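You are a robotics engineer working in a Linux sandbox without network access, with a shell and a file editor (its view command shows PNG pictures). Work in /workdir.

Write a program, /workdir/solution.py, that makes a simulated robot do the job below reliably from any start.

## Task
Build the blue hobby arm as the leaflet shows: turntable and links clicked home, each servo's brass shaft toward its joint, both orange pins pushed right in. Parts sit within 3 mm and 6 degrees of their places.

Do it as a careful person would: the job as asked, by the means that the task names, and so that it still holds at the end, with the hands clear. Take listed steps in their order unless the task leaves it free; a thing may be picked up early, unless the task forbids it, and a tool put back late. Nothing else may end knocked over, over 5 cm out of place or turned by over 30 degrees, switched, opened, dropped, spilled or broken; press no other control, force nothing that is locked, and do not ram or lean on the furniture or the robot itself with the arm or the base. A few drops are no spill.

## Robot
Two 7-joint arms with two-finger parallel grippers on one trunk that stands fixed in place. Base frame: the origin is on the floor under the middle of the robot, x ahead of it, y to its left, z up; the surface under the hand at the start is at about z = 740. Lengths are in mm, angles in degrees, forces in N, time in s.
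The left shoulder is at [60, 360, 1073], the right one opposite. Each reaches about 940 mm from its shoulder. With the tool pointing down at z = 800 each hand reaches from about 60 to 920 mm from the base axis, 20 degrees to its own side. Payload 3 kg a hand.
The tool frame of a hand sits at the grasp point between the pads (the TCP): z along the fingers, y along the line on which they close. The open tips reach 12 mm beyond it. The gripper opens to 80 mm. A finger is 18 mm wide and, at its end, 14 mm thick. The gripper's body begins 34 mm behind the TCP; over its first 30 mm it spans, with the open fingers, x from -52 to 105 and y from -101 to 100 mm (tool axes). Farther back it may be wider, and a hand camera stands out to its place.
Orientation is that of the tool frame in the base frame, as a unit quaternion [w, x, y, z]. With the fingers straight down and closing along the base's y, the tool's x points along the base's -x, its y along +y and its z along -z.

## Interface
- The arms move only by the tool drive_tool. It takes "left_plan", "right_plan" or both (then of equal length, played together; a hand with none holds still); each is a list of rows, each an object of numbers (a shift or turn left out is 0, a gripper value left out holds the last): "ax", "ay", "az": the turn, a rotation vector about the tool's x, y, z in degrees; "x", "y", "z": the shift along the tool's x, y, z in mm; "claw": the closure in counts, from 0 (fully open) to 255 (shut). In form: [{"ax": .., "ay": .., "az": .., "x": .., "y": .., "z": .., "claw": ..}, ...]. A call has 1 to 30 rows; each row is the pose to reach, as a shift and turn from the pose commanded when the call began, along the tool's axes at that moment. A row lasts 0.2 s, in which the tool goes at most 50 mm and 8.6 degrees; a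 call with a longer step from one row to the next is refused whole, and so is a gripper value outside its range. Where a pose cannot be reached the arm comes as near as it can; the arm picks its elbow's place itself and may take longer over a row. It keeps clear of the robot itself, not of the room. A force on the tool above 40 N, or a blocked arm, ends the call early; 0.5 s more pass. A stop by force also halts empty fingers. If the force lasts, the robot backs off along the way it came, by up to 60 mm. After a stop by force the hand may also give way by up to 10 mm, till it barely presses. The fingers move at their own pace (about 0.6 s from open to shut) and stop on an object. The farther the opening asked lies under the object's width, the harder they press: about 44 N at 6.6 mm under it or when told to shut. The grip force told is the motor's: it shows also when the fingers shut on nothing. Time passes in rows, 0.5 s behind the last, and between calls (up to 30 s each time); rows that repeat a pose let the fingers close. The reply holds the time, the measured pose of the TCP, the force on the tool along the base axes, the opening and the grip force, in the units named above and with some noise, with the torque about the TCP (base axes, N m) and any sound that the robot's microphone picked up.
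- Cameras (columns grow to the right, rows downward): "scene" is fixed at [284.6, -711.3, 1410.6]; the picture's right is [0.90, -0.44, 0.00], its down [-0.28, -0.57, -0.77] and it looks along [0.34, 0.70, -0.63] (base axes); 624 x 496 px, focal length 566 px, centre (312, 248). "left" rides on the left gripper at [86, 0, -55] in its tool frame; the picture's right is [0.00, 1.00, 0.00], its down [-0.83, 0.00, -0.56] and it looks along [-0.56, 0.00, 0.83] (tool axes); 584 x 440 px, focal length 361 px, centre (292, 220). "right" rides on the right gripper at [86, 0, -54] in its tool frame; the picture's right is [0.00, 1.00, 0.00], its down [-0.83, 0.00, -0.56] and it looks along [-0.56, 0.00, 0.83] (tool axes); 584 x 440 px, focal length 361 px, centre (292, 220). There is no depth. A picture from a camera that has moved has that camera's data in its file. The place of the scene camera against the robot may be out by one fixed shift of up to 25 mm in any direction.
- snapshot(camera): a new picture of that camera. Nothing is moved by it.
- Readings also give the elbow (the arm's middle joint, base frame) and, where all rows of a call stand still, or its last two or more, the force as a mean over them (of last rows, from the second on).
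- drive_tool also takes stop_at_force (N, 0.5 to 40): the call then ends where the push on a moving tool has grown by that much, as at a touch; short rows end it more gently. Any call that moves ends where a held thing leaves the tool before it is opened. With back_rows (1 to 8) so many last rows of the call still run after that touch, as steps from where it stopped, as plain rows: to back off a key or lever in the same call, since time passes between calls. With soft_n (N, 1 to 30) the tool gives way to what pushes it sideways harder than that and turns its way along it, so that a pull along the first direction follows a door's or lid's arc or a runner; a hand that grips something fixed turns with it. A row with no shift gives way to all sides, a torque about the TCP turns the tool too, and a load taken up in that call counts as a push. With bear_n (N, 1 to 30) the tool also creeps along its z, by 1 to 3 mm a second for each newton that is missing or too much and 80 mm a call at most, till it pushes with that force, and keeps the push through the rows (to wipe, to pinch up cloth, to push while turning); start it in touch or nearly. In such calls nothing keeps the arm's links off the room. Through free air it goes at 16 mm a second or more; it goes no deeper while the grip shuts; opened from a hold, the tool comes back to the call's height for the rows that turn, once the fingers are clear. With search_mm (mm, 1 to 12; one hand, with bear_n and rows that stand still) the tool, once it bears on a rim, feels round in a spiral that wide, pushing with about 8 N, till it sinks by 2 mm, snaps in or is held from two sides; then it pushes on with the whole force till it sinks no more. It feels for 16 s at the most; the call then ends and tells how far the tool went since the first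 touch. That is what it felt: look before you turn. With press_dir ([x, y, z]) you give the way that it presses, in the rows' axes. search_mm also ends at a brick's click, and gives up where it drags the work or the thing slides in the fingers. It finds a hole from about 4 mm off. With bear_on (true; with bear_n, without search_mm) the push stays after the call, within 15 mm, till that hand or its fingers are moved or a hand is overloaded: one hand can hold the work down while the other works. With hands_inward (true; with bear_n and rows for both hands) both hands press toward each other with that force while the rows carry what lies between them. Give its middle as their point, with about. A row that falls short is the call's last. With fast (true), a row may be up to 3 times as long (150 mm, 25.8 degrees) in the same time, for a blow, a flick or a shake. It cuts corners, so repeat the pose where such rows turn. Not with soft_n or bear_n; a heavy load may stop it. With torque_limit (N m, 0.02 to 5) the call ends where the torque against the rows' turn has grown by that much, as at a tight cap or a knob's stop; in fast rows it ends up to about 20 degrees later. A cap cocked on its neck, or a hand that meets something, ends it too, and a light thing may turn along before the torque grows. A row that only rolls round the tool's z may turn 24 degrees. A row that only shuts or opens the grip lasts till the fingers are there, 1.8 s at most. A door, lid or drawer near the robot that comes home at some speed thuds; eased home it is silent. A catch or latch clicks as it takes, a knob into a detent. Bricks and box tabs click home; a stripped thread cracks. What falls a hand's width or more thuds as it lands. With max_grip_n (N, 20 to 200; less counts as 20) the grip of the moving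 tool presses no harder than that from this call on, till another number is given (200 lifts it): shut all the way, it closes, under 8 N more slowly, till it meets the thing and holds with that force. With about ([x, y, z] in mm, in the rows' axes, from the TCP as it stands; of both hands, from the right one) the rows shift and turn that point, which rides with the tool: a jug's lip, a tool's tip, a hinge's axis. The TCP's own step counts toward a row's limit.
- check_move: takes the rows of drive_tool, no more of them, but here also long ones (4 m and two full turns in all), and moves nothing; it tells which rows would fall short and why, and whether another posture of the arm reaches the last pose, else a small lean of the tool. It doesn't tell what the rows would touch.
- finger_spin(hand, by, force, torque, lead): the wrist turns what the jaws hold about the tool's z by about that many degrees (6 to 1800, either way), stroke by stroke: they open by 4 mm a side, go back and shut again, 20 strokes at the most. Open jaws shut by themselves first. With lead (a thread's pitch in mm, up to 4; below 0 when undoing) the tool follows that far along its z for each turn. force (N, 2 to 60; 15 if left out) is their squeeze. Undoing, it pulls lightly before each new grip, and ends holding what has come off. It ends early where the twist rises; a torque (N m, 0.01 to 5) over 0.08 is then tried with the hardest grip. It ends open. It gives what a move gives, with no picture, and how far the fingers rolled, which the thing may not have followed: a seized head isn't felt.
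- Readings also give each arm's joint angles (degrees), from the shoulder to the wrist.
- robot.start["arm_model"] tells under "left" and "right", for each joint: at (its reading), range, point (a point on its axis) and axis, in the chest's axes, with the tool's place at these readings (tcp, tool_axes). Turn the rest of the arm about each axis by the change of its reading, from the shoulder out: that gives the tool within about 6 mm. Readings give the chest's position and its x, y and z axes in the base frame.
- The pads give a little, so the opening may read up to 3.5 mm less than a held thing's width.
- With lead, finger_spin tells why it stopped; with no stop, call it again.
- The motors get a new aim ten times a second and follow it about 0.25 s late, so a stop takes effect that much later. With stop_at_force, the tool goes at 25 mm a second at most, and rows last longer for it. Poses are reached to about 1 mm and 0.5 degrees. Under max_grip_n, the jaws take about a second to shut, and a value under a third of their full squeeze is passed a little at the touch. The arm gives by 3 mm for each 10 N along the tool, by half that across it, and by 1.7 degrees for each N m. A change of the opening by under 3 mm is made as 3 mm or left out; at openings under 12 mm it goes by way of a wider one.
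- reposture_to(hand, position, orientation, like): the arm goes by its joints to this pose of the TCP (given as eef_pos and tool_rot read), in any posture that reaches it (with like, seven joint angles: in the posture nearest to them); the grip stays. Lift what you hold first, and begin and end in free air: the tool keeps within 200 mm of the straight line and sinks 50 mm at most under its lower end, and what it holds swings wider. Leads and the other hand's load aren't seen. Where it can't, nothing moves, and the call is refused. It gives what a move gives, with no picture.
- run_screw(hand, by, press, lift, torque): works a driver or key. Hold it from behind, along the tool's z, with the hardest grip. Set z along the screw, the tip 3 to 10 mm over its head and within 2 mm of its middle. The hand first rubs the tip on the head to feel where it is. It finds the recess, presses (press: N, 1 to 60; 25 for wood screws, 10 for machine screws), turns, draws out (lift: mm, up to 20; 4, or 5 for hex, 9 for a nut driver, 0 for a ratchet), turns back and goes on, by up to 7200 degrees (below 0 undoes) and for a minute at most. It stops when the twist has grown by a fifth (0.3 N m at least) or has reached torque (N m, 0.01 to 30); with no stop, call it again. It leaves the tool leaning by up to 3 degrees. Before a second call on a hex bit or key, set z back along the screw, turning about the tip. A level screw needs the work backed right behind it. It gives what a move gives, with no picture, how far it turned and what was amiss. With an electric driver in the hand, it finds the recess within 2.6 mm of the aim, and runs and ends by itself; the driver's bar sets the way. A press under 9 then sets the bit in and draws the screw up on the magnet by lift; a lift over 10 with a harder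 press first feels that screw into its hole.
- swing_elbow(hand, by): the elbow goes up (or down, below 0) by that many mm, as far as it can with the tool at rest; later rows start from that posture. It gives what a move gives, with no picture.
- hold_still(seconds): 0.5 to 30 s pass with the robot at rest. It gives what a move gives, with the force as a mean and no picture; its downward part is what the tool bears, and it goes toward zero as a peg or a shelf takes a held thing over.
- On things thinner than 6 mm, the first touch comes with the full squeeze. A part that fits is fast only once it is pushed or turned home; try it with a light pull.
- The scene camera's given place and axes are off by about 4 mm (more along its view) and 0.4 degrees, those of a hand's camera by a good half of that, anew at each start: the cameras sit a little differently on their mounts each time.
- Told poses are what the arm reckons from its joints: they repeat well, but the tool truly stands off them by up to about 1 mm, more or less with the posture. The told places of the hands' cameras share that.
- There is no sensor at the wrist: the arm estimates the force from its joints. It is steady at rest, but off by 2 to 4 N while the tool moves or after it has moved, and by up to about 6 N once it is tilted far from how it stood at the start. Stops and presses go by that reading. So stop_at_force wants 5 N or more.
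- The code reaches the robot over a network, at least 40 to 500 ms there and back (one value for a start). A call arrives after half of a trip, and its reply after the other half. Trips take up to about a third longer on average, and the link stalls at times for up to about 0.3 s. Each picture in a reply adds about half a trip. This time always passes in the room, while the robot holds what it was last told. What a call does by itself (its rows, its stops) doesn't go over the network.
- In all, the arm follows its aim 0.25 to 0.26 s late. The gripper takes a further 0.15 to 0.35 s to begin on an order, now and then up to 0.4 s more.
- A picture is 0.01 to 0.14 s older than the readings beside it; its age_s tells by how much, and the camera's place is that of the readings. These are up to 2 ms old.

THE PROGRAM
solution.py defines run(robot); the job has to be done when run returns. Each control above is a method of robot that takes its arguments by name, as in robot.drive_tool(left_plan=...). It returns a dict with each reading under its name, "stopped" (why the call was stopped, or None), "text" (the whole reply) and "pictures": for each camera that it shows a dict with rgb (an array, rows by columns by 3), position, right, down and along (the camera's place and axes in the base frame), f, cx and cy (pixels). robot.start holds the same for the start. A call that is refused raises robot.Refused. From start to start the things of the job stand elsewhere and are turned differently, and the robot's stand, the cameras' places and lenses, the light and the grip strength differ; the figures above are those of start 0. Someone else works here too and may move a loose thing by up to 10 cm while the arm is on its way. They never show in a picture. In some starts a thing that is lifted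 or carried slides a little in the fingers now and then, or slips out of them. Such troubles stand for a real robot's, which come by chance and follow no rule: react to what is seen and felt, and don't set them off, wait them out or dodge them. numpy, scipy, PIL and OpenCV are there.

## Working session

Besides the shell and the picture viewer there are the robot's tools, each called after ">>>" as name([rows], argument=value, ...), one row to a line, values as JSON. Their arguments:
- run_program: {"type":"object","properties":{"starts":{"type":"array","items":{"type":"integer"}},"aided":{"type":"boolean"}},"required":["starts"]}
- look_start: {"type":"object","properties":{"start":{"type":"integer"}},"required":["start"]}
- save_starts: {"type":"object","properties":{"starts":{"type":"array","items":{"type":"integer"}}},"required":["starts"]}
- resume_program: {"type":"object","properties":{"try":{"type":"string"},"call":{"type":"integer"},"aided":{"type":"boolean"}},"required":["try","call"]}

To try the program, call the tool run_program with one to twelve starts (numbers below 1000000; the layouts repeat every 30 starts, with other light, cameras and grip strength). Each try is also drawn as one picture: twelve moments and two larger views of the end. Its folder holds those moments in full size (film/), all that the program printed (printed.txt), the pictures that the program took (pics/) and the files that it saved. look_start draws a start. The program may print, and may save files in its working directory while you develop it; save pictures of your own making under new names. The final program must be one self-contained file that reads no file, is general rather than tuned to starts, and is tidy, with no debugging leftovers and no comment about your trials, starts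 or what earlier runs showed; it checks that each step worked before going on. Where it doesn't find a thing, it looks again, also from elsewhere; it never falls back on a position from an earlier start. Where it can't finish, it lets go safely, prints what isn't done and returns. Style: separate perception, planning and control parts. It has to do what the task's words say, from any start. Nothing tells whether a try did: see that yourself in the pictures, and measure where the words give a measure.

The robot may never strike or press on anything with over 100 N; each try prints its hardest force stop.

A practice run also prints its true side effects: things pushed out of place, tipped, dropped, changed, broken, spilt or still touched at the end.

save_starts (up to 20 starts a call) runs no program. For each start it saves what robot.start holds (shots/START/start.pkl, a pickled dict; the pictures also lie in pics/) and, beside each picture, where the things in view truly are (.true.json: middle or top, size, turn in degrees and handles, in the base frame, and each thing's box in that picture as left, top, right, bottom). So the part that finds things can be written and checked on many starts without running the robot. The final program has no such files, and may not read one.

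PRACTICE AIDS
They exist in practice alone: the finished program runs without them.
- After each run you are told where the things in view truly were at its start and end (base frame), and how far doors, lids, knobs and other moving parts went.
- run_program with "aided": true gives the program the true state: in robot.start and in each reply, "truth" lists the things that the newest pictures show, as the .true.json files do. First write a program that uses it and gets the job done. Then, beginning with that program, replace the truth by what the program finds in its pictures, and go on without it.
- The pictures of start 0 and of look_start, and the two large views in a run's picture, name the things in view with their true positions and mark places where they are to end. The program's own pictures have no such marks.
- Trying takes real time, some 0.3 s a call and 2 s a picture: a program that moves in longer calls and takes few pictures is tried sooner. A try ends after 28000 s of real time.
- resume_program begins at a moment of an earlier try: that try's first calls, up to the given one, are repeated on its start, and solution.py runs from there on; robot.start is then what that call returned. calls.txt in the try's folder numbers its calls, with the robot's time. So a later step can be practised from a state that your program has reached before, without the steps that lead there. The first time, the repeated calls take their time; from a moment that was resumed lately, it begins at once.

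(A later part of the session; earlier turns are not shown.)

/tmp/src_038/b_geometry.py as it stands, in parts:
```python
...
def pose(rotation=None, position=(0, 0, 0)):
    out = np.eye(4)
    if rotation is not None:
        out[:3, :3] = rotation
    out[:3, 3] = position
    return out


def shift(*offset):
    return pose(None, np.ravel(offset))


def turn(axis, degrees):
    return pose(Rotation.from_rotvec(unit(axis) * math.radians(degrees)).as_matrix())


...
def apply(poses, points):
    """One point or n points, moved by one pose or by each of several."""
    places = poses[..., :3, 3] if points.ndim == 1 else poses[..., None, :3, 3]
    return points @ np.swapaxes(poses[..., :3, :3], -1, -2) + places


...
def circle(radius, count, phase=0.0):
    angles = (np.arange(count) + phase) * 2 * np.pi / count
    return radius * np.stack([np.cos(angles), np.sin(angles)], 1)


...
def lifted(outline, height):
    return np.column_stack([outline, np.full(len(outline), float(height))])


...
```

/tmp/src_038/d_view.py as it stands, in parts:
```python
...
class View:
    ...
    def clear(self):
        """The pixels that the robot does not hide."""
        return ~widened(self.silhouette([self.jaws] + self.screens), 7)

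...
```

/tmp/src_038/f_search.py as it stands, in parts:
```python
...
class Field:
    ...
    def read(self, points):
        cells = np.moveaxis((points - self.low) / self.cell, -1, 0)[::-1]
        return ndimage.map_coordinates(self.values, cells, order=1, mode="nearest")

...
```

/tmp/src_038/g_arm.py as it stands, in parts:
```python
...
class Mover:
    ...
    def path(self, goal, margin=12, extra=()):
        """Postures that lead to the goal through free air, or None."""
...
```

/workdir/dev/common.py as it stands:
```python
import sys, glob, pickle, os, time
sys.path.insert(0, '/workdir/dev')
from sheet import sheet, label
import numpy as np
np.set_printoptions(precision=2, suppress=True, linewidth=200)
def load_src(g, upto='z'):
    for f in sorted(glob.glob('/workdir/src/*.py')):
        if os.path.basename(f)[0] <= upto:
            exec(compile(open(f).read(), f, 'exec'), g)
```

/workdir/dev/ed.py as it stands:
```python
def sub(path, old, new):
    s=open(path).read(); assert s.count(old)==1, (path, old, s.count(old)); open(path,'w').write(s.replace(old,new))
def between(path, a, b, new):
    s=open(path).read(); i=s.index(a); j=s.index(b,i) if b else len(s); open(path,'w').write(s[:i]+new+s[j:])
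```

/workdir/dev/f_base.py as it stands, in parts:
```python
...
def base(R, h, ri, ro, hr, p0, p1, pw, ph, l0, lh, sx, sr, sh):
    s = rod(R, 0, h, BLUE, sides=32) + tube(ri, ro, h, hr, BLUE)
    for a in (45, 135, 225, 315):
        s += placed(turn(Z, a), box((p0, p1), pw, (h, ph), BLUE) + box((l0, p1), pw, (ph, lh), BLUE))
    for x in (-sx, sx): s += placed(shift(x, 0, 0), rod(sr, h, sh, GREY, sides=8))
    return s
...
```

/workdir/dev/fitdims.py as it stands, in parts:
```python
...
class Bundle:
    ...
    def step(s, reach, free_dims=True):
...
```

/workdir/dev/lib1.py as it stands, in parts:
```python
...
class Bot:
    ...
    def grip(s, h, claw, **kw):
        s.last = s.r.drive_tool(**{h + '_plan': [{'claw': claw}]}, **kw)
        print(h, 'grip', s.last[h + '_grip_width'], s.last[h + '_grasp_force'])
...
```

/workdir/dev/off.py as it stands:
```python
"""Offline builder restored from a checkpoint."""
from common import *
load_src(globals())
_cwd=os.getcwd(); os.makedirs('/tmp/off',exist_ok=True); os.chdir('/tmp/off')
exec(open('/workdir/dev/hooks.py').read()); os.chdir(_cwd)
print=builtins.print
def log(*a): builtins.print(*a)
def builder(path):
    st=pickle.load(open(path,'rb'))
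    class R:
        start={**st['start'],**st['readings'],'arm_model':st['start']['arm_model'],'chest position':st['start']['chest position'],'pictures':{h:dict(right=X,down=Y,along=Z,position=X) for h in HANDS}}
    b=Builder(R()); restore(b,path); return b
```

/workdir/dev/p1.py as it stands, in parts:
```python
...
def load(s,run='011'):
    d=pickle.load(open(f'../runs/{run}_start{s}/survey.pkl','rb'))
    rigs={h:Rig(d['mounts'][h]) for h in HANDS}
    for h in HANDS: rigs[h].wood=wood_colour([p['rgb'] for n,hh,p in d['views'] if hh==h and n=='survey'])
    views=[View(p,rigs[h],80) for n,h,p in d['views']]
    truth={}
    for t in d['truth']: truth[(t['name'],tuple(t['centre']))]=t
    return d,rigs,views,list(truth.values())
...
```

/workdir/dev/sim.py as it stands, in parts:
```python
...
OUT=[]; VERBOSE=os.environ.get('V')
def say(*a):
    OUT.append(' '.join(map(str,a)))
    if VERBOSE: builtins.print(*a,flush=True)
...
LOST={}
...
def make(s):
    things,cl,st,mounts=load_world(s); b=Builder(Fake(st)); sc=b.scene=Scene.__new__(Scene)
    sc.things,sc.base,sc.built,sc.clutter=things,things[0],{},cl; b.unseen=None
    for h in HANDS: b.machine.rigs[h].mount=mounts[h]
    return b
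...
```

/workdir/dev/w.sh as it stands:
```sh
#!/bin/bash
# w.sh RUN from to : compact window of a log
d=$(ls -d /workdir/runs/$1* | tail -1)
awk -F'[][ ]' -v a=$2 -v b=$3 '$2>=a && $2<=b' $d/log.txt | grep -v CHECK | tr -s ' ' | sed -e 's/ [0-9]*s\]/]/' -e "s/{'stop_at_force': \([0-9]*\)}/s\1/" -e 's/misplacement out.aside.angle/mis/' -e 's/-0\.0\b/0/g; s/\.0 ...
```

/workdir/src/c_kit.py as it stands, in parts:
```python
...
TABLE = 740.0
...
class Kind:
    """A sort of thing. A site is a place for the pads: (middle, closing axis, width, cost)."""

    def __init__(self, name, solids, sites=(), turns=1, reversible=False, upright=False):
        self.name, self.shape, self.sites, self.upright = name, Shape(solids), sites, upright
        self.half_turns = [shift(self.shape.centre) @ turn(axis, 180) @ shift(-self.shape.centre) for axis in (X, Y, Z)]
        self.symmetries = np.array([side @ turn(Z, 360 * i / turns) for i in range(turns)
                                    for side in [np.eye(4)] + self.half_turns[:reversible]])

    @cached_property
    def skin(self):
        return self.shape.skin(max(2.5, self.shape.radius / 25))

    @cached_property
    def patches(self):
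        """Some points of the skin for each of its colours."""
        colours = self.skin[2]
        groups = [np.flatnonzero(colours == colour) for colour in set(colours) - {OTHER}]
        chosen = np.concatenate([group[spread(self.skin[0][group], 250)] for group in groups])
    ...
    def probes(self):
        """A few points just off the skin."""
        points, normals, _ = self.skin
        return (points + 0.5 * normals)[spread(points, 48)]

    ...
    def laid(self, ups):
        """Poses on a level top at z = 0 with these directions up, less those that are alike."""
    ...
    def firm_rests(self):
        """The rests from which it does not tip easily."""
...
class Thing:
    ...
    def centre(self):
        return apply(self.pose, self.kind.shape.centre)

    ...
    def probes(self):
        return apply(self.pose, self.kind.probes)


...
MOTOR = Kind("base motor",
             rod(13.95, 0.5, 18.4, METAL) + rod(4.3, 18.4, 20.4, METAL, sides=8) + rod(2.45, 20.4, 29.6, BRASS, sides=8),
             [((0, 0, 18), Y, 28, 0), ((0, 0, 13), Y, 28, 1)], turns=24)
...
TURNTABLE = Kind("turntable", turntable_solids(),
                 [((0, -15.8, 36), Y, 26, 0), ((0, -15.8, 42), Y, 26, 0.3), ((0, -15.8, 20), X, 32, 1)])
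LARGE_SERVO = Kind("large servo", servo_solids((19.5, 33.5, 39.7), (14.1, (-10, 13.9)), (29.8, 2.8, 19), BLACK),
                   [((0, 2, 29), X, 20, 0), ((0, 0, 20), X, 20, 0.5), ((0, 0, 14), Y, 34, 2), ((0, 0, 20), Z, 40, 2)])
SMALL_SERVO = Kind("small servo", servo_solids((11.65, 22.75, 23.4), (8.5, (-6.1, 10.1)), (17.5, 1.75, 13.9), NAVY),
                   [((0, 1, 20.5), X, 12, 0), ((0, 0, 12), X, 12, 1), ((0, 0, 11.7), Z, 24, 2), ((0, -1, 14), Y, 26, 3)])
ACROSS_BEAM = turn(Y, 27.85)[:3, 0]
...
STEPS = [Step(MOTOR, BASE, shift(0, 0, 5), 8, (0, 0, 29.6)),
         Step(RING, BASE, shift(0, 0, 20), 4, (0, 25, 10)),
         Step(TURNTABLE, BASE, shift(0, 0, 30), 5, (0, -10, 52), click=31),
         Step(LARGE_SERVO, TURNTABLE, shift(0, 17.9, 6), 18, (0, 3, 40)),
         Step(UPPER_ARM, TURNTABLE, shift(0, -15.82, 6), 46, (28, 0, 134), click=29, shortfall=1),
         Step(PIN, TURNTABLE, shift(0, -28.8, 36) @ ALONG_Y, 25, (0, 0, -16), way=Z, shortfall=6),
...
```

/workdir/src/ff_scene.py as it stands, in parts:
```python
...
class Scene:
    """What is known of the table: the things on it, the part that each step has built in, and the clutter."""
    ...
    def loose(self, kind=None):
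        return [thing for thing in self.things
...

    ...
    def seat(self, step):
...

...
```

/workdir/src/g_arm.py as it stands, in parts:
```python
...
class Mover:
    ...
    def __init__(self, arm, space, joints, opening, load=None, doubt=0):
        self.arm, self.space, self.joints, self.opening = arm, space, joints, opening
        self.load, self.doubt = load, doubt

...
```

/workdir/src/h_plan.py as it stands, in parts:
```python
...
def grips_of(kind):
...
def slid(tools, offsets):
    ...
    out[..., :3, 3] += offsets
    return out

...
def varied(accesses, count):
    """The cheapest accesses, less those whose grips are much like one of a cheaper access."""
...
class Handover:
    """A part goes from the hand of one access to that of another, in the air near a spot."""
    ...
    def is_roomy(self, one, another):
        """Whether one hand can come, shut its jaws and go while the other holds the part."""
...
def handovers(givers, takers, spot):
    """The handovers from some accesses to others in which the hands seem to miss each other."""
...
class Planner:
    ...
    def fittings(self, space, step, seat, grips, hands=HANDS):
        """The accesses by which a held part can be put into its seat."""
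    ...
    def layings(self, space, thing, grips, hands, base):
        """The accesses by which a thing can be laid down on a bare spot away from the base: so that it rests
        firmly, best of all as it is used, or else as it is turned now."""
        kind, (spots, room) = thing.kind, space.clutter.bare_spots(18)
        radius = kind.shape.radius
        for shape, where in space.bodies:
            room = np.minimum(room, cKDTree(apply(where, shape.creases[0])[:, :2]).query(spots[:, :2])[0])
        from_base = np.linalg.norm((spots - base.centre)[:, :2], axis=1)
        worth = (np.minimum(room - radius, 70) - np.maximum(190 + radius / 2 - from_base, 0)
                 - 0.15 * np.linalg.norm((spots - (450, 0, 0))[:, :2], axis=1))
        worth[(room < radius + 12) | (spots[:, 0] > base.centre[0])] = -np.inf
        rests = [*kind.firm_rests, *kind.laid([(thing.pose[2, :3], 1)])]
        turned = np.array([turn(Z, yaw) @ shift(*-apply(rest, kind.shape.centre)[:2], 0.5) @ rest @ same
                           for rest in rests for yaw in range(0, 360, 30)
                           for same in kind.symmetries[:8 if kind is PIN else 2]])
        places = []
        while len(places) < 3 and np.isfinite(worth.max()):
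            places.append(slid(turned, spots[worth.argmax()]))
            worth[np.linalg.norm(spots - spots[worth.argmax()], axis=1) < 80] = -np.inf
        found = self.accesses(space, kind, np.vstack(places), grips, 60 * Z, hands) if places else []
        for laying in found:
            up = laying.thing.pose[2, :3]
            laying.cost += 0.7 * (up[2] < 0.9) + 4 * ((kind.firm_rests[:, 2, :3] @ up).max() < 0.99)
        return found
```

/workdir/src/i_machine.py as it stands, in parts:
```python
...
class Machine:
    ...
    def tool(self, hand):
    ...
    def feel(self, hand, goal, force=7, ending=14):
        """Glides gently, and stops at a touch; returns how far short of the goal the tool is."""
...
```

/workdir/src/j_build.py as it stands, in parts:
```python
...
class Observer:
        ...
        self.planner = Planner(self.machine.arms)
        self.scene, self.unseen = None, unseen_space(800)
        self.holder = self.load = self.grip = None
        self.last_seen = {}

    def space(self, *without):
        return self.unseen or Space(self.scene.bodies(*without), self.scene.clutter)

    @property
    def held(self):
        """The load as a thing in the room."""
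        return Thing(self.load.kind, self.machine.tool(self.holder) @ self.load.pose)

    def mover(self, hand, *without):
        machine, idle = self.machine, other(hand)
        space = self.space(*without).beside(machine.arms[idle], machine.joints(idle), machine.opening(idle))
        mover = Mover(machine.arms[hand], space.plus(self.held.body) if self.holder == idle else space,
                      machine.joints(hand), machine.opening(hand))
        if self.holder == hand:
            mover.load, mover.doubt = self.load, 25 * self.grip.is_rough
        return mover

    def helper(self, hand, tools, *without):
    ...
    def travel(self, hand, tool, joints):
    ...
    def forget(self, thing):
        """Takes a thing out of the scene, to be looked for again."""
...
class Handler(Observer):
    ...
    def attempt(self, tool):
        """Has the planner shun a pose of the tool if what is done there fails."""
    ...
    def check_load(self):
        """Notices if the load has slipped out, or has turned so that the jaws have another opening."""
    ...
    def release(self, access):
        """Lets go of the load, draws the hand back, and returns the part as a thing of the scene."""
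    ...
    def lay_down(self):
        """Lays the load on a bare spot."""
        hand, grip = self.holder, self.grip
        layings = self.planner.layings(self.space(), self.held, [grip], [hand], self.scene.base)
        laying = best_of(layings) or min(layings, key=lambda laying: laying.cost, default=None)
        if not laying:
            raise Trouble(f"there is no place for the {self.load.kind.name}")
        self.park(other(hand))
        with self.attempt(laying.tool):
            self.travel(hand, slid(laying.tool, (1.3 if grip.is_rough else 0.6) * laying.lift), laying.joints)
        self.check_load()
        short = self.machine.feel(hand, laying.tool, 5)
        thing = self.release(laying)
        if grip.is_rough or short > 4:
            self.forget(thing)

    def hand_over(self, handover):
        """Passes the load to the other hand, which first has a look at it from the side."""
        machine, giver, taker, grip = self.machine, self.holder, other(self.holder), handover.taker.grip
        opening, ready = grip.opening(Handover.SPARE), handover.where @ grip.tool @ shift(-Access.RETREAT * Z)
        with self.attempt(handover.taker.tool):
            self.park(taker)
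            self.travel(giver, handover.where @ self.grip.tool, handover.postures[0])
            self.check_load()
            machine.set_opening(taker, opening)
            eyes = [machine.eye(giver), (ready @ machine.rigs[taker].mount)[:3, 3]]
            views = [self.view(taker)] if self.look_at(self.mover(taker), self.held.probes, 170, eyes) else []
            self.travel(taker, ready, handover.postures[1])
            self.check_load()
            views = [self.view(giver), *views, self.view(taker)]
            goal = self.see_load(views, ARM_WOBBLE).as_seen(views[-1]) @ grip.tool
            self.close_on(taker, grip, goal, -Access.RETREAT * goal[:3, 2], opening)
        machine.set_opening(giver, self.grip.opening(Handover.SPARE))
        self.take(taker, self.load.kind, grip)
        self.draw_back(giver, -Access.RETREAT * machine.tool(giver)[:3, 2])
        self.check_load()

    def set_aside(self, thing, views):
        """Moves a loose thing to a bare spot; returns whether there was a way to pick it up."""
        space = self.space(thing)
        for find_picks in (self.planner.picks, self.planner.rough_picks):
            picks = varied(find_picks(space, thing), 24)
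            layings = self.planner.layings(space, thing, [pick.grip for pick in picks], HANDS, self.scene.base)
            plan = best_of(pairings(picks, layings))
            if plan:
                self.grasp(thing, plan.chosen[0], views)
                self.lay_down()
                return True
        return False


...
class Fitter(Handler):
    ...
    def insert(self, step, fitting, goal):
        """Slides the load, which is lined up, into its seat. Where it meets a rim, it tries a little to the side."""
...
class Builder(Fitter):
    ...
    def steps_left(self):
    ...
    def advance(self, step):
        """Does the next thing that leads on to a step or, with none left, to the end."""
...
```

```bash
cd /workdir && export OMP_NUM_THREADS=1 OPENBLAS_NUM_THREADS=1; cat > dev/t_small.py <<'E'
import sys; sys.path.insert(0,'/workdir/dev')
exec(open('/workdir/dev/off.py').read())
def log(*a): pass
SMALL_SERVO.sites+= [((x,-1,11),Y,26,3) for x in (-3.5,3.5)]
for cp in sys.argv[1:]:
    b=builder(cp); step=b.steps_left[0]; seat=b.scene.seat(step); thing=b.scene.loose(step.kind)[0]; space=b.space(thing)
    picks=b.planner.picks(space,thing); takers=b.planner.fittings(space,step,seat,grips_of(step.kind))
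    def ang(g): return round(math.degrees(math.atan2(g.tool[0 if g.width==26 else 1,2] if g.width!=24 else g.tool[0,2],-g.tool[2,2] if g.width!=24 else g.tool[1,2])))
    print(sorted({(p.grip.width,ang(p.grip)) for p in picks if np.isfinite(p.extra)}))
    hs=handovers(picks,takers,b.meeting_spot); print('handovers',len(hs), Counter((h.giver.grip.width,ang(h.giver.grip),bool(np.isfinite(h.giver.extra)),bool(h.is_roomy(h.giver,h.taker)),bool(h.is_roomy(h.taker,h.giver)),bool(np.isfinite(h.extra))) for h in hs))
    C=Counter()
    for g in {p.grip:p for p in picks if p.grip.width==26 and np.isfinite(p.extra)}.values():
        for t in {p.grip:p for p in takers}.values():
            h=Handover(g,t,b.meeting_spot,5)
            if h.is_roomy(g,t) and h.is_roomy(t,g): C[ang(g.grip),ang(t.grip)]+=1
    print(C)
E
cd dev; timeout 550 python3 t_small.py ../runs/039_start21/cp84?.pkl ../runs/039_start21/cp873.pkl 2>&1 | tail -40
```

```text
[(26, -160), (26, -150), (26, -140), (26, -130)]
handovers 150 Counter({(26, -170, False, False, False, False): 24, (26, -180, False, False, False, False): 20, (26, -160, True, False, False, False): 20, (26, -130, True, False, False, False): 18, (26, -150, True, False, False, False): 16, (26, -150, True, True, True, True): 10, (26, -140, True, False, False, False): 8, (26, -170, False, True, True, False): 8, (26, -140, True, True, True, True): 6, (26, -150, True, True, False, False): 4, (26, -140, True, True, False, False): 4, (26, -170, False, True, False, False): 4, (26, -150, True, False, True, False): 4, (26, -150, True, True, True, False): 2, (26, -140, True, True, True, False): 2})
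Counter({(-160, 0): 16, (-160, 20): 14, (-160, -20): 14, (-150, 0): 12, (-160, 10): 12, (-140, 0): 12, (-130, 0): 12, (-150, -20): 12, (-160, -10): 12, (-140, -20): 12, (-130, -20): 12, (-150, -10): 10, (-150, 20): 10, (-140, -10): 10, (-150, 10): 8, (-140, 20): 8, (-130, -10): 8, (-130, 20): 8, (-150, 30): 6, (-160, 30): 6, (-140, 10): 6, (-140, 30): 4, (-130, 30): 4, (-130, 10): 2})
[(24, 80), (24, 90), (24, 100), (26, 50), (26, 60), (26, 70), (26, 80), (26, 90), (26, 100), (26, 110), (26, 120), (26, 130), (26, 140)]
handovers 36 Counter({(26, 110, True, True, False, False): 12, (26, 130, True, False, False, False): 9, (26, 140, True, False, False, False): 7, (26, 110, True, False, False, False): 6, (26, 140, True, False, True, False): 2})
Counter({(110, 0): 4, (120, 0): 2, (130, 20): 2, (130, 0): 2, (140, 20): 2, (140, 0): 2, (140, 10): 2})
```

```bash
cd /workdir && ls -t dev/*.py | head -30 | xargs; cat dev/sim2.py 2>/dev/null | head -50; grep -l "rests" dev/*.py
```

```text
dev/t_small.py dev/hooks.py dev/t_way.py dev/creepstat.py dev/exp1.py dev/sim.py dev/q5.py dev/q6.py dev/q4.py dev/ed.py dev/off.py dev/q1.py dev/q3.py dev/top.py dev/q2.py dev/p5.py dev/p4.py dev/p2.py dev/p3.py dev/p1.py dev/t9.py dev/t8.py dev/collect.py dev/t7.py dev/t6.py dev/ssheet.py dev/t5.py dev/t4.py dev/f_small.py dev/f_palm.py
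```

```bash
cd /workdir && export OMP_NUM_THREADS=1 OPENBLAS_NUM_THREADS=1; cat > /tmp/e2.py <<'E'
import sys; sys.path.insert(0,'dev')
from ed import *
sub('src/c_kit.py','''                   [((0, 1, 20.5), X, 12, 0), ((0, 0, 12), X, 12, 1), ((0, 0, 11.7), Z, 24, 2), ((0, -1, 14), Y, 26, 3)])''',
'''                   [((0, 1, 20.5), X, 12, 0), ((0, 0, 12), X, 12, 1), ((0, 0, 11.7), Z, 24, 2)]
                   + [((x, -1, z), Y, 26, 3) for x, z in ((0, 14), (-3.5, 11), (3.5, 11))])''')
between('src/h_plan.py','''        """The accesses by which a thing can be laid down''','''        kind, (spots''','''        """The accesses by which a thing can be laid down on a bare spot away from the base: so that it rests
        firmly, best of all as it is used, or else as it is turned now. A motor or servo that has fallen over
        may also be let go a little askew, so that it rights itself."""
''')
sub('src/h_plan.py','''        rests = [*kind.firm_rests, *kind.laid([(thing.pose[2, :3], 1)])]
''','''        must_stand = kind in (MOTOR, LARGE_SERVO, SMALL_SERVO)
        askew = lifted(circle(0.26, 4), 0.966) if must_stand and thing.pose[2, 2] < 0.9 else []
        rests = [*kind.firm_rests, *kind.laid([(up, 1) for up in [thing.pose[2, :3], *askew]])]
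''')
sub('src/h_plan.py','''            laying.cost += 0.7 * (up[2] < 0.9) + 4 * ((kind.firm_rests[:, 2, :3] @ up).max() < 0.99)''','''            laying.cost += (0.7 + 11 * must_stand) * (up[2] < 0.9) + 4 * (not kind.rests_firmly(up))''')
sub('src/c_kit.py','''    @cached_property
    def leanings(self):''','''    def rests_firmly(self, up):
        return (self.firm_rests[:, 2, :3] @ np.swapaxes(self.symmetries[:, :3, :3], 1, 2) @ up).max() > 0.99

    @cached_property
    def leanings(self):''')
between('src/j_build.py','''        with self.attempt(laying.tool):''','''    def hand_over''','''        with self.attempt(laying.tool):
            self.travel(hand, slid(laying.tool, (30 + 1.6 * self.doubt) * Z), laying.joints)
        self.check_load()
        short = self.machine.feel(hand, laying.tool, 5)
        thing = self.release(laying)
        if grip.is_rough or short > 4 or not thing.kind.rests_firmly(thing.pose[2, :3]):
            self.forget(thing)

''')
sub('src/j_build.py','self.load, 25 * self.grip.is_rough','self.load, self.doubt')
sub('src/j_build.py','''    def mover(self, hand''','''    @property
    def doubt(self):
        """How far the load may swing out of its place if it turns between the pads."""
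        reach = np.linalg.norm(self.load.probes[:, ::2], axis=1).max()
        return max(0.3 * reach, 25 * self.grip.is_rough)

    def mover(self, hand''')
E
python3 /tmp/e2.py; cat > dev/rests.py <<'E'
"""Each part in each of its rests, at the stage at which it is needed."""
from sim import *
import sim
def settle(s,kind,*a):
    if kind in LOST:
        t=LOST.pop(kind); up=t.pose[2,:3]; ups=(kind.rests[:,None]@kind.symmetries)[...,2,:3].reshape(-1,3); new=ups[(ups@up).argmax()]
        R=pose(Rotation.align_vectors([Z],[t.pose[:3,:3]@new])[0].as_matrix()); c=t.centre
        t.pose=shift(c)@R@shift(-c)@t.pose; t.pose[2,3]+=TABLE-apply(t.pose,kind.shape.corners)[:,2].min()
        s.things.append(t); return True
Scene.search=settle
world=sys.argv[1]; rng=np.random.default_rng(int(sys.argv[2]))
for n in map(int,sys.argv[3:]):
    step=STEPS[n]
    for rest in step.kind.rests:
        b=make(world); sc=b.scene
        for st in STEPS[:n]:
            t=sc.loose(st.kind)[0]; t.pose=sc.seat(st); sc.built[st]=t
        t=sc.loose(step.kind)[0]
        sc.things=[x for x in sc.things if x is t or x not in sc.loose()]
        at=sc.base.centre[:2]+(rng.uniform(-220,-150),rng.uniform(-60,160))
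        t.pose=shift(*at,TABLE)@turn(Z,rng.uniform(0,360))@shift(*-apply(rest,step.kind.shape.centre)[:2],0)@rest
        OUT.clear(); t0=time.time()
        for i in range(12):
            try: b.advance(step)
            except Trouble as e: say('!!',e)
            if step in sc.built: break
        builtins.print(step.kind.name,rest[2,:3].round(1),f'{time.time()-t0:.0f}s','ok' if step in sc.built else 'FAIL',' '.join(OUT)[:200],flush=True)
E
cd dev; (timeout 560 python3 rests.py 9 1 8 3 0 > /tmp/s1.txt 2>&1 &  timeout 560 python3 rests.py 9 2 1 2 5 9 10 > /tmp/s2.txt 2>&1; wait); cat /tmp/s1.txt /tmp/s2.txt | cut -c1-260
```

```text
small servo [0. 0. 1.] 12s ok small:r0 >r0 nopoke
small servo [-1.  0.  0.] 130s FAIL small:l0 LAY small:l0 LAY small:l0 LAY small:l0 LAY small:l0 LAY small:l0 LAY small:l0 LAY small:l0 LAY small:l0 LAY small:l0 LAY small:l0 LAY small:l0 LAY
small servo [1. 0. 0.] 131s FAIL small:l0 LAY small:l0 LAY small:l0 LAY small:l0 LAY small:l0 LAY small:l0 LAY small:l0 LAY small:l0 LAY small:l0 LAY small:l0 LAY small:l0 LAY small:l0 LAY
small servo [ 0. -1.  0.] 24s ok small:r20 LAY small:r0 >r0 nopoke
small servo [ 0.  0. -1.] 21s ok small:l30 HAND(3.0) >r20
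small servo [0.  1.  0.2] 25s ok small:l11 LAY small:r0 >r0 nopoke
small servo [ 0.   0.9 -0.5] 21s ok small:l21 LAY small:r51 >r30
large servo [0. 0. 1.] 7s ok large:r0 >r0
large servo [-1.  0.  0.] 11s ok large:l20 HAND(1.5) >r20
large servo [1. 0. 0.] 13s ok large:r20 HAND(1.6) >l20
large servo [ 0. -1.  0.] 9s ok large:l0 HAND(6.3) >r40
large servo [0.  1.  0.1] 10s ok large:l55 >l30
large servo [-0.3  1.   0. ] 15s ok large:r43 LAY large:l0 >l0
large servo [0.3 1.  0. ] 16s ok large:r43 LAY large:l0 >l0
large servo [ 0.  0. -1.] 28s ok large:r20 HAND(1.7) >l20
base motor [0. 0. 1.] 8s ok moto:l0 >l0
base motor [ 0.6 -0.8  0. ] 17s ok moto:r30 LAY moto:l0 >l0
ring bearing [0. 0. 1.] 9s ok bear:l0 >l0
ring bearing [-0.2  1.   0. ] 6s ok bear:l32 >l60
turntable [0. 0. 1.] 9s ok turn:l30 >l30
turntable [-0.6 -0.5 -0.6] 73s FAIL turn:l40R LAY turn:l48 LAY turn:l48 LAY turn:l48 LAY turn:l48 LAY turn:l48 LAY turn:l48 LAY turn:l48 LAY turn:l48 LAY turn:l48 LAY turn:l48 LAY
turntable [-0.8  0.  -0.6] 40s FAIL turn:r36 LAY turn:r36 LAY turn:r36 LAY turn:r36 LAY turn:r36 LAY turn:r36 LAY
turntable [ 0.6 -0.5 -0.6] 71s FAIL turn:r28R LAY turn:r48 LAY turn:r48 LAY turn:r48 LAY turn:r48 LAY turn:r48 LAY turn:r48 LAY turn:r48 LAY turn:r48 LAY turn:r48 LAY turn:r48 LAY
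turntable [ 0.8  0.  -0.6] 42s FAIL turn:l36 LAY turn:l36 LAY turn:l36 LAY turn:l36 LAY turn:l36 LAY turn:l36 LAY
turntable [ 0.  -0.7 -0.7] 67s FAIL turn:l48 LAY turn:l48 LAY turn:l48 LAY turn:l48 LAY turn:l48 LAY turn:l48 LAY turn:l48 LAY turn:l48 LAY turn:l48 LAY turn:l48 LAY turn:l48 LAY turn:l48 LAY
turntable [-0.3 -0.6 -0.7] 65s FAIL turn:l54 LAY turn:l48 LAY turn:l48 LAY turn:l48 LAY turn:l48 LAY turn:l48 LAY turn:l48 LAY turn:l48 LAY turn:l48 LAY turn:l48 LAY turn:l48 LAY turn:l48 LAY
turntable [ 0.3 -0.6 -0.7] 65s FAIL turn:l54 LAY turn:l48 LAY turn:l48 LAY turn:l48 LAY turn:l48 LAY turn:l48 LAY turn:l48 LAY turn:l48 LAY turn:l48 LAY turn:l48 LAY turn:l48 LAY turn:l48 LAY
turntable [-0.1  1.  -0.3] 37s FAIL turn:r46 LAY turn:r46 LAY turn:r46 LAY turn:r46 LAY turn:r46 LAY turn:r46 LAY
turntable [ 0.3  0.9 -0.3] 35s FAIL turn:l48 LAY turn:l48 LAY turn:l48 LAY turn:l48 LAY turn:l48 LAY turn:l48 LAY
```

```bash
cd /workdir && export OMP_NUM_THREADS=1 OPENBLAS_NUM_THREADS=1; cat > dev/t_small.py <<'E'
import sys; sys.path.insert(0,'/workdir/dev')
exec(open('/workdir/dev/off.py').read())
def log(*a): pass
for cp in sys.argv[1:]:
    b=builder(cp); step=b.steps_left[0]; seat=b.scene.seat(step); thing=b.scene.loose(step.kind)[0]; space=b.space(thing)
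    picks=b.planner.picks(space,thing)
    def ang(g): return (g.width,round(math.degrees(math.atan2(g.tool[0 if g.width==26 else 1,2] if g.width!=24 else g.tool[0,2],-g.tool[2,2] if g.width!=24 else g.tool[1,2]))),'camup' if g.tool[2,0]>0 else 'camdown',tuple(g.tool[:3,3].round().tolist()))
    print(sorted({ang(p.grip) for p in picks if np.isfinite(p.extra) and p.grip.width==26}))
    print('varied',sorted({ang(p.grip)[:3] for p in varied(picks,24)}))
    grips=[g for g in grips_of(step.kind) if g.width==26]
    L=b.planner.layings(space,thing,grips,['right'],b.scene.base)
    L=[l for l in L if l.thing.pose[2,2]>0.9 and 35<ang(l.grip)[1]<90]
    print(sorted({(ang(l.grip),round(l.thing.pose[2,2],2)) for l in L}))
E
cd dev; timeout 550 python3 t_small.py ../runs/039_start21/cp873.pkl 2>&1 | sed 's/np.float64//g' | tail -40 | cut -c1-3000
```

```text
[(26, 50, 'camdown', (-11.0, -1.0, 17.0)), (26, 60, 'camdown', (-12.0, -1.0, 16.0)), (26, 60, 'camup', (-12.0, -1.0, 16.0)), (26, 70, 'camdown', (-13.0, -1.0, 14.0)), (26, 70, 'camdown', (-10.0, -1.0, 13.0)), (26, 70, 'camup', (-13.0, -1.0, 14.0)), (26, 70, 'camup', (-10.0, -1.0, 13.0)), (26, 80, 'camdown', (-13.0, -1.0, 13.0)), (26, 80, 'camdown', (-10.0, -1.0, 12.0)), (26, 80, 'camdown', (-9.0, -1.0, 16.0)), (26, 80, 'camup', (-13.0, -1.0, 13.0)), (26, 80, 'camup', (-10.0, -1.0, 12.0)), (26, 80, 'camup', (-9.0, -1.0, 16.0)), (26, 90, 'camdown', (-13.0, -1.0, 11.0)), (26, 90, 'camdown', (-10.0, -1.0, 11.0)), (26, 90, 'camdown', (-10.0, -1.0, 14.0)), (26, 90, 'camup', (-13.0, -1.0, 11.0)), (26, 90, 'camup', (-10.0, -1.0, 11.0)), (26, 90, 'camup', (-10.0, -1.0, 14.0)), (26, 100, 'camdown', (-13.0, -1.0, 9.0)), (26, 100, 'camdown', (-10.0, -1.0, 10.0)), (26, 100, 'camdown', (-9.0, -1.0, 12.0)), (26, 100, 'camup', (-13.0, -1.0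, 9.0)), (26, 100, 'camup', (-10.0, -1.0, 10.0)), (26, 100, 'camup', (-9.0, -1.0, 12.0)), (26, 110, 'camdown', (-13.0, -1.0, 8.0)), (26, 110, 'camdown', (-10.0, -1.0, 9.0)), (26, 110, 'camup', (-13.0, -1.0, 8.0)), (26, 110, 'camup', (-10.0, -1.0, 9.0)), (26, 120, 'camdown', (-12.0, -1.0, 6.0)), (26, 120, 'camup', (-12.0, -1.0, 6.0)), (26, 130, 'camup', (-11.0, -1.0, 5.0)), (26, 140, 'camup', (-10.0, -1.0, 4.0))]
varied [(24, 90, 'camdown'), (26, 50, 'camdown'), (26, 70, 'camdown'), (26, 70, 'camup'), (26, 90, 'camdown'), (26, 90, 'camup'), (26, 110, 'camdown'), (26, 110, 'camup'), (26, 130, 'camup')]
[((26, 40, 'camdown', (-10.0, -1.0, 18.0)), (0.97)), ((26, 40, 'camdown', (-8.0, -1.0, 16.0)), (0.97)), ((26, 40, 'camdown', (-6.0, -1.0, 21.0)), (0.97)), ((26, 40, 'camdown', (-5.0, -1.0, 13.0)), (0.97)), ((26, 40, 'camdown', (-4.0, -1.0, 19.0)), (0.97)), ((26, 40, 'camdown', (-3.0, -1.0, 18.0)), (0.97)), ((26, 40, 'camdown', (-2.0, -1.0, 16.0)), (0.97)), ((26, 40, 'camdown', (-1.0, -1.0, 16.0)), (0.97)), ((26, 40, 'camup', (-10.0, -1.0, 18.0)), (0.97)), ((26, 40, 'camup', (-10.0, -1.0, 18.0)), (1.0)), ((26, 40, 'camup', (-8.0, -1.0, 16.0)), (0.97)), ((26, 40, 'camup', (-8.0, -1.0, 16.0)), (1.0)), ((26, 40, 'camup', (-6.0, -1.0, 21.0)), (0.97)), ((26, 40, 'camup', (-6.0, -1.0, 21.0)), (1.0)), ((26, 40, 'camup', (-5.0, -1.0, 13.0)), (0.97)), ((26, 40, 'camup', (-4.0, -1.0, 19.0)), (0.97)), ((26, 40, 'camup', (-4.0, -1.0, 19.0)), (1.0)), ((26, 40, 'camup', (-3.0, -1.0, 18.0)), (0.97)), ((26, 40, 'camup', (-3.0, -1.0, 18.0)), (1.0)), ((26, 40, 'camup', (-2.0, -1.0, 16.0)), (0.97)), ((26, 40, 'camup', (-2.0, -1.0, 16.0)), (1.0)), ((26, 40, 'camup', (-1.0, -1.0, 16.0)), (0.97)), ((26, 40, 'camup', (-1.0, -1.0, 16.0)), (1.0)), ((26, 50, 'camup', (-11.0, -1.0, 17.0)), (0.97)), ((26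, 50, 'camup', (-11.0, -1.0, 17.0)), (1.0)), ((26, 50, 'camup', (-9.0, -1.0, 15.0)), (0.97)), ((26, 50, 'camup', (-9.0, -1.0, 15.0)), (1.0)), ((26, 50, 'camup', (-7.0, -1.0, 20.0)), (0.97)), ((26, 50, 'camup', (-7.0, -1.0, 20.0)), (1.0)), ((26, 50, 'camup', (-5.0, -1.0, 18.0)), (0.97)), ((26, 50, 'camup', (-5.0, -1.0, 18.0)), (1.0)), ((26, 50, 'camup', (-4.0, -1.0, 17.0)), (0.97)), ((26, 50, 'camup', (-4.0, -1.0, 17.0)), (1.0)), ((26, 50, 'camup', (-2.0, -1.0, 15.0)), (0.97)), ((26, 50, 'camup', (-2.0, -1.0, 15.0)), (1.0)), ((26, 50, 'camup', (-2.0, -1.0, 16.0)), (0.97)), ((26, 50, 'camup', (-2.0, -1.0, 16.0)), (1.0)), ((26, 60, 'camup', (-12.0, -1.0, 16.0)), (0.97)), ((26, 60, 'camup', (-9.0, -1.0, 14.0)), (0.97)), ((26, 60, 'camup', (-8.0, -1.0, 19.0)), (0.97)), ((26, 60, 'camup', (-6.0, -1.0, 17.0)), (0.97)), ((26, 60, 'camup', (-5.0, -1.0, 16.0)), (0.97)), ((26, 60, 'camup', (-2.0, -1.0, 14.0)), (0.97)), ((26, 60, 'camup', (-2.0, -1.0, 15.0)), (0.97))]
```

```bash
cd /workdir && export OMP_NUM_THREADS=1 OPENBLAS_NUM_THREADS=1; cat > /tmp/e3.py <<'E'
import sys; sys.path.insert(0,'dev')
from ed import *
sub('src/h_plan.py','lifted(circle(0.26, 4), 0.966)','lifted(circle(0.31, 4), 0.95)')
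sub('src/j_build.py','''            picks = varied(find_picks(space, thing), 24)
''','''            picks = find_picks(space, thing)
            picks = varied(picks, 24) if len(picks) > 120 else picks
''')
sub('src/c_kit.py','''((0, -15.8, 20), X, 32, 1)])''','''((0, -15.8, 20), X, 32, 1)]
                 + [((x, y, 3), Z, 6, 2) for x in (-30, 30) for y in (-17, 17)] + [((0, 20, 10), X, 27, 2)])''')
E
python3 /tmp/e3.py; cd dev; sed -i 's/for i in range(12)/for i in range(7)/' rests.py; (timeout 570 python3 rests.py 9 1 8 5 9 10 > /tmp/s1.txt 2>&1 &  timeout 570 python3 rests.py 9 2 2 6 4 > /tmp/s2.txt 2>&1; wait); cat /tmp/s1.txt /tmp/s2.txt | cut -c1-200
```

```text
small servo [0. 0. 1.] 12s ok small:r0 >r0 nopoke
small servo [-1.  0.  0.] 33s ok small:l20 LAY small:r0 >r0 nopoke
small servo [1. 0. 0.] 57s ok small:l0 LAY small:r30 LAY small:r0 >r0 nopoke
small servo [ 0. -1.  0.] 23s ok small:r20 LAY small:r0 >r0 nopoke
small servo [ 0.  0. -1.] 19s ok small:l30 HAND(3.0) >r20
small servo [0.  1.  0.2] 24s ok small:l11 LAY small:r0 >r0 nopoke
small servo [ 0.   0.9 -0.5] 21s ok small:l21 LAY small:r51 >r30
joint pin [0. 0. 1.] 185s FAIL pin:l0 LAY 119s pin:l0 LAY pin:l0 LAY pin:l0 LAY pin:l0 LAY pin:l0 LAY pin:l0 LAY
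joint pin [ 0. -1.  0.] 9s ok pin:l15 >l47
joint pin [ 0.  0. -1.] 11s ok pin:l15 >l75
gripper palm [0. 0. 1.] 12s ok palm:r0 >r0
gripper palm [-0.2  0.   1. ] 13s ok palm:r13 >r0
gripper palm [-0.6  0.  -0.8] 30s ok palm:l16 HAND(2.3) >r30
gripper palm [ 0.  -0.5 -0.9] 11s ok palm:r59 >r90
gripper palm [-1.  0.  0.] 15s ok palm:l0 HAND(3.2) >r40
gripper palm [ 0.   0.5 -0.9] 27s ok palm:l59 HAND(2.3) >r0
gripper palm [ 0.7 -0.7 -0. ] 10s ok palm:r42 >r90
gripper palm [ 0.8 -0.6  0.3] 10s ok palm:r32 >r90
gripper palm [1. 0. 0.] 13s ok palm:r50 >r40
turntable [0. 0. 1.] 11s ok turn:l0 >l0
turntable [-0.6 -0.5 -0.6] 28s ok turn:l48 HAND(0.9) >r0
turntable [-0.8  0.  -0.6] 31s ok turn:l38 HAND(1.1) >r0
turntable [ 0.6 -0.5 -0.6] 18s ok turn:r48 HAND(0.9) >l0
turntable [ 0.8  0.  -0.6] 30s ok turn:r38 HAND(1.3) >l0
turntable [ 0.  -0.7 -0.7] 59s FAIL turn:l58 LAY turn:l58 LAY turn:l58 LAY turn:l58 LAY turn:l58 LAY turn:l58 LAY turn:l58 LAY
turntable [-0.3 -0.6 -0.7] 17s ok turn:l48 HAND(1.0) >r20
turntable [ 0.3 -0.6 -0.7] 14s ok turn:l48 HAND(1.8) >r10
turntable [-0.1  1.  -0.3] 31s ok turn:l65 HAND(1.2) >r0
turntable [ 0.3  0.9 -0.3] 31s ok turn:r45 HAND(1.1) >l0
turntable [-0.5  0.9 -0.3] 23s ok turn:l15 HAND(1.1) >r20
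turntable [ 0.6  0.7 -0.3] 31s ok turn:r52 HAND(1.1) >l0
forearm [0. 0. 1.] 19s ok fore:r0 >r0
forearm [ 0. -1.  0.] 19s ok fore:r1 >r90
forearm [0. 1. 0.] 41s ok fore:l1 HAND(3.6) >r30
forearm [-0.  0. -1.] 43s ok fore:l41 HAND(2.3) >r0
forearm [-0.2  0.   1. ] 16s ok fore:r12 >r0
forearm [1. 0. 0.] 15s ok fore:r70 >r20
forearm [-1.  0.  0.] 21s ok fore:r80 >r90
upper arm [0. 0. 1.] 13s ok arm:l70 >l70
upper arm [0.  1.  0.1] 9s ok arm:r66 >r20
upper arm [ 1.   0.  -0.2] 11s ok arm:r14 >r90
upper arm [-0.9  0.   0.4] 11s ok arm:l3 >l70
```

```bash
cd /workdir && dev/w.sh 039_start21 245 263; echo; dev/lg2.sh 039_start19 | grep -n "CLICK" | cut -c1-900; python3 dev/creepstat.py 039 | cut -c1-260
```

```text
[245] l [675.7 70.1 852.1] [-0.3 0.5 0.2] w 0|[246] poke left (0 array([660.3 63.6 835.2]))|[247] anchor base sup 0.75 [0.75] like 0.95 n 185 wob [0.2] [0 0 0 0 0 0]|[248] l [660.5 64.3 849.7] [-0.6 0.6 1.4] w 0|[249] l [659.9 64.6 842.3] [-1.2 0.7 1.3] w 0|[250] l [659.3 63.6 837.7] [-0.5 0.5 0.6] w 0|[251] l [660 64.5 836.7] [-0.3 0.1 0.6] w 0|[252] l [659.9 64.4 836.4] [-0.3 0.4 3] w 0|[253] l [660 64.4 836.3] [-0.8 0.7 5] w 0|[254] l [660.1 64.4 836.3] [-1.6 1.4 7] w 0|[255] l [660.2 64.4 836.2] [-2.6 1.7 9.1] w 0|[256] l [660.2 64.2 836.2] [-2.6 3.2 10.9] w 0|[257] l [660.4 64.3 836.2] [-4.1 2.6 12.7] w 0|[258] l [660.8 64.1 835.8] [-4.6 2.4 15.4] w 0|[259] l [660.9 64.1 835.7] [-3.9 2.1 17] w 0|[260] l [661.2 63.7 835.4] [-4.3 2.2 18.3] w 0|[261] l [661.3 63.7 834.3] [-0.6 0.3 1.7] w 10.1 heard: snap|stops so far: 1 the hardest at 40 N|stopped in row 3 (left hand): the force on the tool p|[261] CREEP 6.7/1.5 [-0.1 -0.2 1.1]|[262] l [661.4 63.4 834.8] [0.5 0.4 2] w 0 stops so far: 1 the hardest at 40 N|[263] l [659.5 64.5 864.3] [0 -0.1 -1.4] w 0 stops so far: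 1 the hardest at 40 N

13:571 GRAS forearm r2 | 578 HAND  l30 | 593 FIT forearm l30 | 600 anchor upper arm sup 0.59 [0.59] like 0.94 n 222 wob [0.4] [0.2, 0.0,  | (57.6 1.4 0.5) | nopoke | 614 pop[0.5 -0.3 -0.2] | c15.8/0.2 [-1.3 -0.3 5.5] | c-0.3/0.2 [0.2 -0.4 -0.1] | 654 CLICK AGAIN | press | 674 snap[-8.0 1.9 21.4] | c5.8/0.5 [-8.3 1.1 21.8] snap | press | c5.3/0.9 [-3.7 -3.7 29.7] | (1.1 0.9 1.4) | press | 737 snap[-2.2 -5.6 16.5] | c4.9/0.5 [-2.0 -3.1 16.5] snap | (0.0 0.7 1.2) | (199.0 158.3 29.9) 
base motor      n8 rms offs [0.57, 0.56, 0.5, 0.51, 0.44, 0.42, 0.42, 0.39] freeF lat 2.4 ax 1.9 end off [0.4 0.1 0.6 0.2 0.6 0.1 0.5 0.8] maxF [2.3 1.5 2.4 2.6 2.2 1.3 1.8 1.7]
ring bearing    n8 rms offs [0.7, 0.48, 0.43, 0.5, 0.56, 0.4, 0.38, 0.47] freeF lat 2.1 ax 1.5 end off [0.3 0.3 0.4 0.2 0.3 0.2 0.4 0.1] maxF [2.  1.6 2.1 1.2 2.1 1.8 1.1 2.7]
turntable       n8 rms offs [0.87, 0.41, 0.46, 0.43, 0.5, 0.44, 0.51, 0.46] freeF lat 3.0 ax 4.3 end off [0.2 0.4 0.4 0.4 0.2 0.  0.5 0.1] maxF [1.4 2.3 3.7 3.5 1.5 1.4 2.2 1.9]
large servo     n8 rms offs [0.75, 0.51, 0.48, 0.44, 0.49, 0.41, 0.32, 0.39] freeF lat 2.8 ax 1.7 end off [0.1 0.1 0.4 0.2 0.2 0.3 0.4 0.1] maxF [1.8 2.  2.8 3.3 1.7 1.1 1.1 2.8]
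upper arm       n8 rms offs [0.71, 0.42, 0.41, 0.49, 0.35, 0.37, 0.57, 0.63] freeF lat 3.6 ax 2.0 end off [0.3 0.2 0.1 0.3 0.2 0.2 0.1 0.3] maxF [2.  1.1 4.1 3.1 3.6 2.3 4.3 3.9]
joint pin       n16 rms offs [0.7, 0.68, 0.6, 0.53, 0.4, 0.47, 0.47, 0.54] freeF lat 3.3 ax 2.1 end off [0.4 0.3 0.  0.4 0.3 0.1 0.3 0.2 0.4 0.5 0.2 0.3 0.1 0.1 0.  0.2] maxF [3.4 2.6 1.7 2.1 3.  3.6 3.3 2.7 2.1 3.7 2.6 2.8 2.8 2.8 2.4 1.8]
forearm         n8 rms offs [0.76, 0.54, 0.69, 0.47, 0.53, 0.41, 0.41, 0.48] freeF lat 2.2 ax 2.1 end off [0.1 0.  0.2 0.2 0.1 0.2 0.5 0.1] maxF [2.6 2.  3.  4.6 1.8 3.7 4.  2.9]
small servo     n7 rms offs [0.52, 0.55, 0.53, 0.51, 0.44, 0.48, 0.46, 0.39] freeF lat 3.1 ax 1.6 end off [0.4 0.5 0.3 0.7 0.2 0.3 0.5] maxF [1.7 1.5 2.4 1.1 4.3 2.5 3.6]
gripper palm    n7 rms offs [0.81, 0.58, 0.57, 0.49, 0.46, 0.41, 0.46, 0.37] freeF lat 3.1 ax 2.2 end off [0.2 0.2 0.5 0.1 0.7 0.5 0.2] maxF [2.3 3.3 1.8 2.4 3.1 5.  1.6]
gripper finger  n14 rms offs [0.58, 0.44, 0.63, 0.48, 0.43, 0.5, 0.43, 0.43] freeF lat 3.2 ax 2.6 end off [0.5 0.3 0.1 0.7 0.4 0.3 0.1 0.5 0.2 0.1 0.6 0.3 0.4 0.1] maxF [2.1 1.1 2.3 1.8 3.2 2.3 1.5 0.8 3.1 2.9 3.  3.6 1.1 1.5]
```

```bash
cd /workdir && for s in 0 3 9 12 15 19 20; do echo "== $s"; dev/lg2.sh 039_start$s | tr '|' '\n' | grep -E "!!|STOP|REFUSED|thud|pop|NOT SEEN|None|sup 0\.[0-4]" | cut -c1-150 | paste -sd'|' | cut -c1-1300; done; grep -h REFUSED runs/039*/log.txt | cut -c1-400 | head -5
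```

```text
== 0
 93 STOP[-0.4 -0.1 1.6] | 111 STOP[0.7 -0.3 1.0] | 812 REFUSED the robot refused a move: it found no way there; nothing moved 
== 3
 270 STOP[-0.2 -0.6 -1.2] | 272 !! the large servo slipped out. | 340 STOP[0.5 0.9 -0.9] | 341 !! the upper arm slipped out. | 843 !! the gripper palm has slid in the jaws. | 905 in_jaws sup 0.47 [0.56, 0.28] like 0.86 n 212 wob [0.0, 0.0] [4.1, -0. | 905 !! the gripper finger has slid in the jaws. | 919 !! the gripper finger has slid in the jaws. | 925 STOP[-1.2 0.9 -0.4] 
== 9
 72 STOP[-3.0 -0.4 -0.4] 
== 12

== 15
 113 STOP[-0.8 -0.1 0.4] 
== 19
 78 STOP[-1.4 -0.8 0.6] | 179 STOP[3.4 -5.3 -1.4] | 179 !! the right arm stopped: stopped (right hand): the held thing left the tool; the commanded p | 180 !! the ring bearing slipped out. | 193 review ring bearing None [0.0, 0.0, 0.0, 0.0, 0.0, 0.0] | 193 !! the ring bearing is not where it was. | 614 pop[0.5 -0.3 -0.2] 
== 20
 87 STOP[-0.2 -0.2 1.2] | 897 NOT SEEN IN SEAT 
[812 1333s] REFUSED the robot refused a move: it found no way there; nothing moved
```

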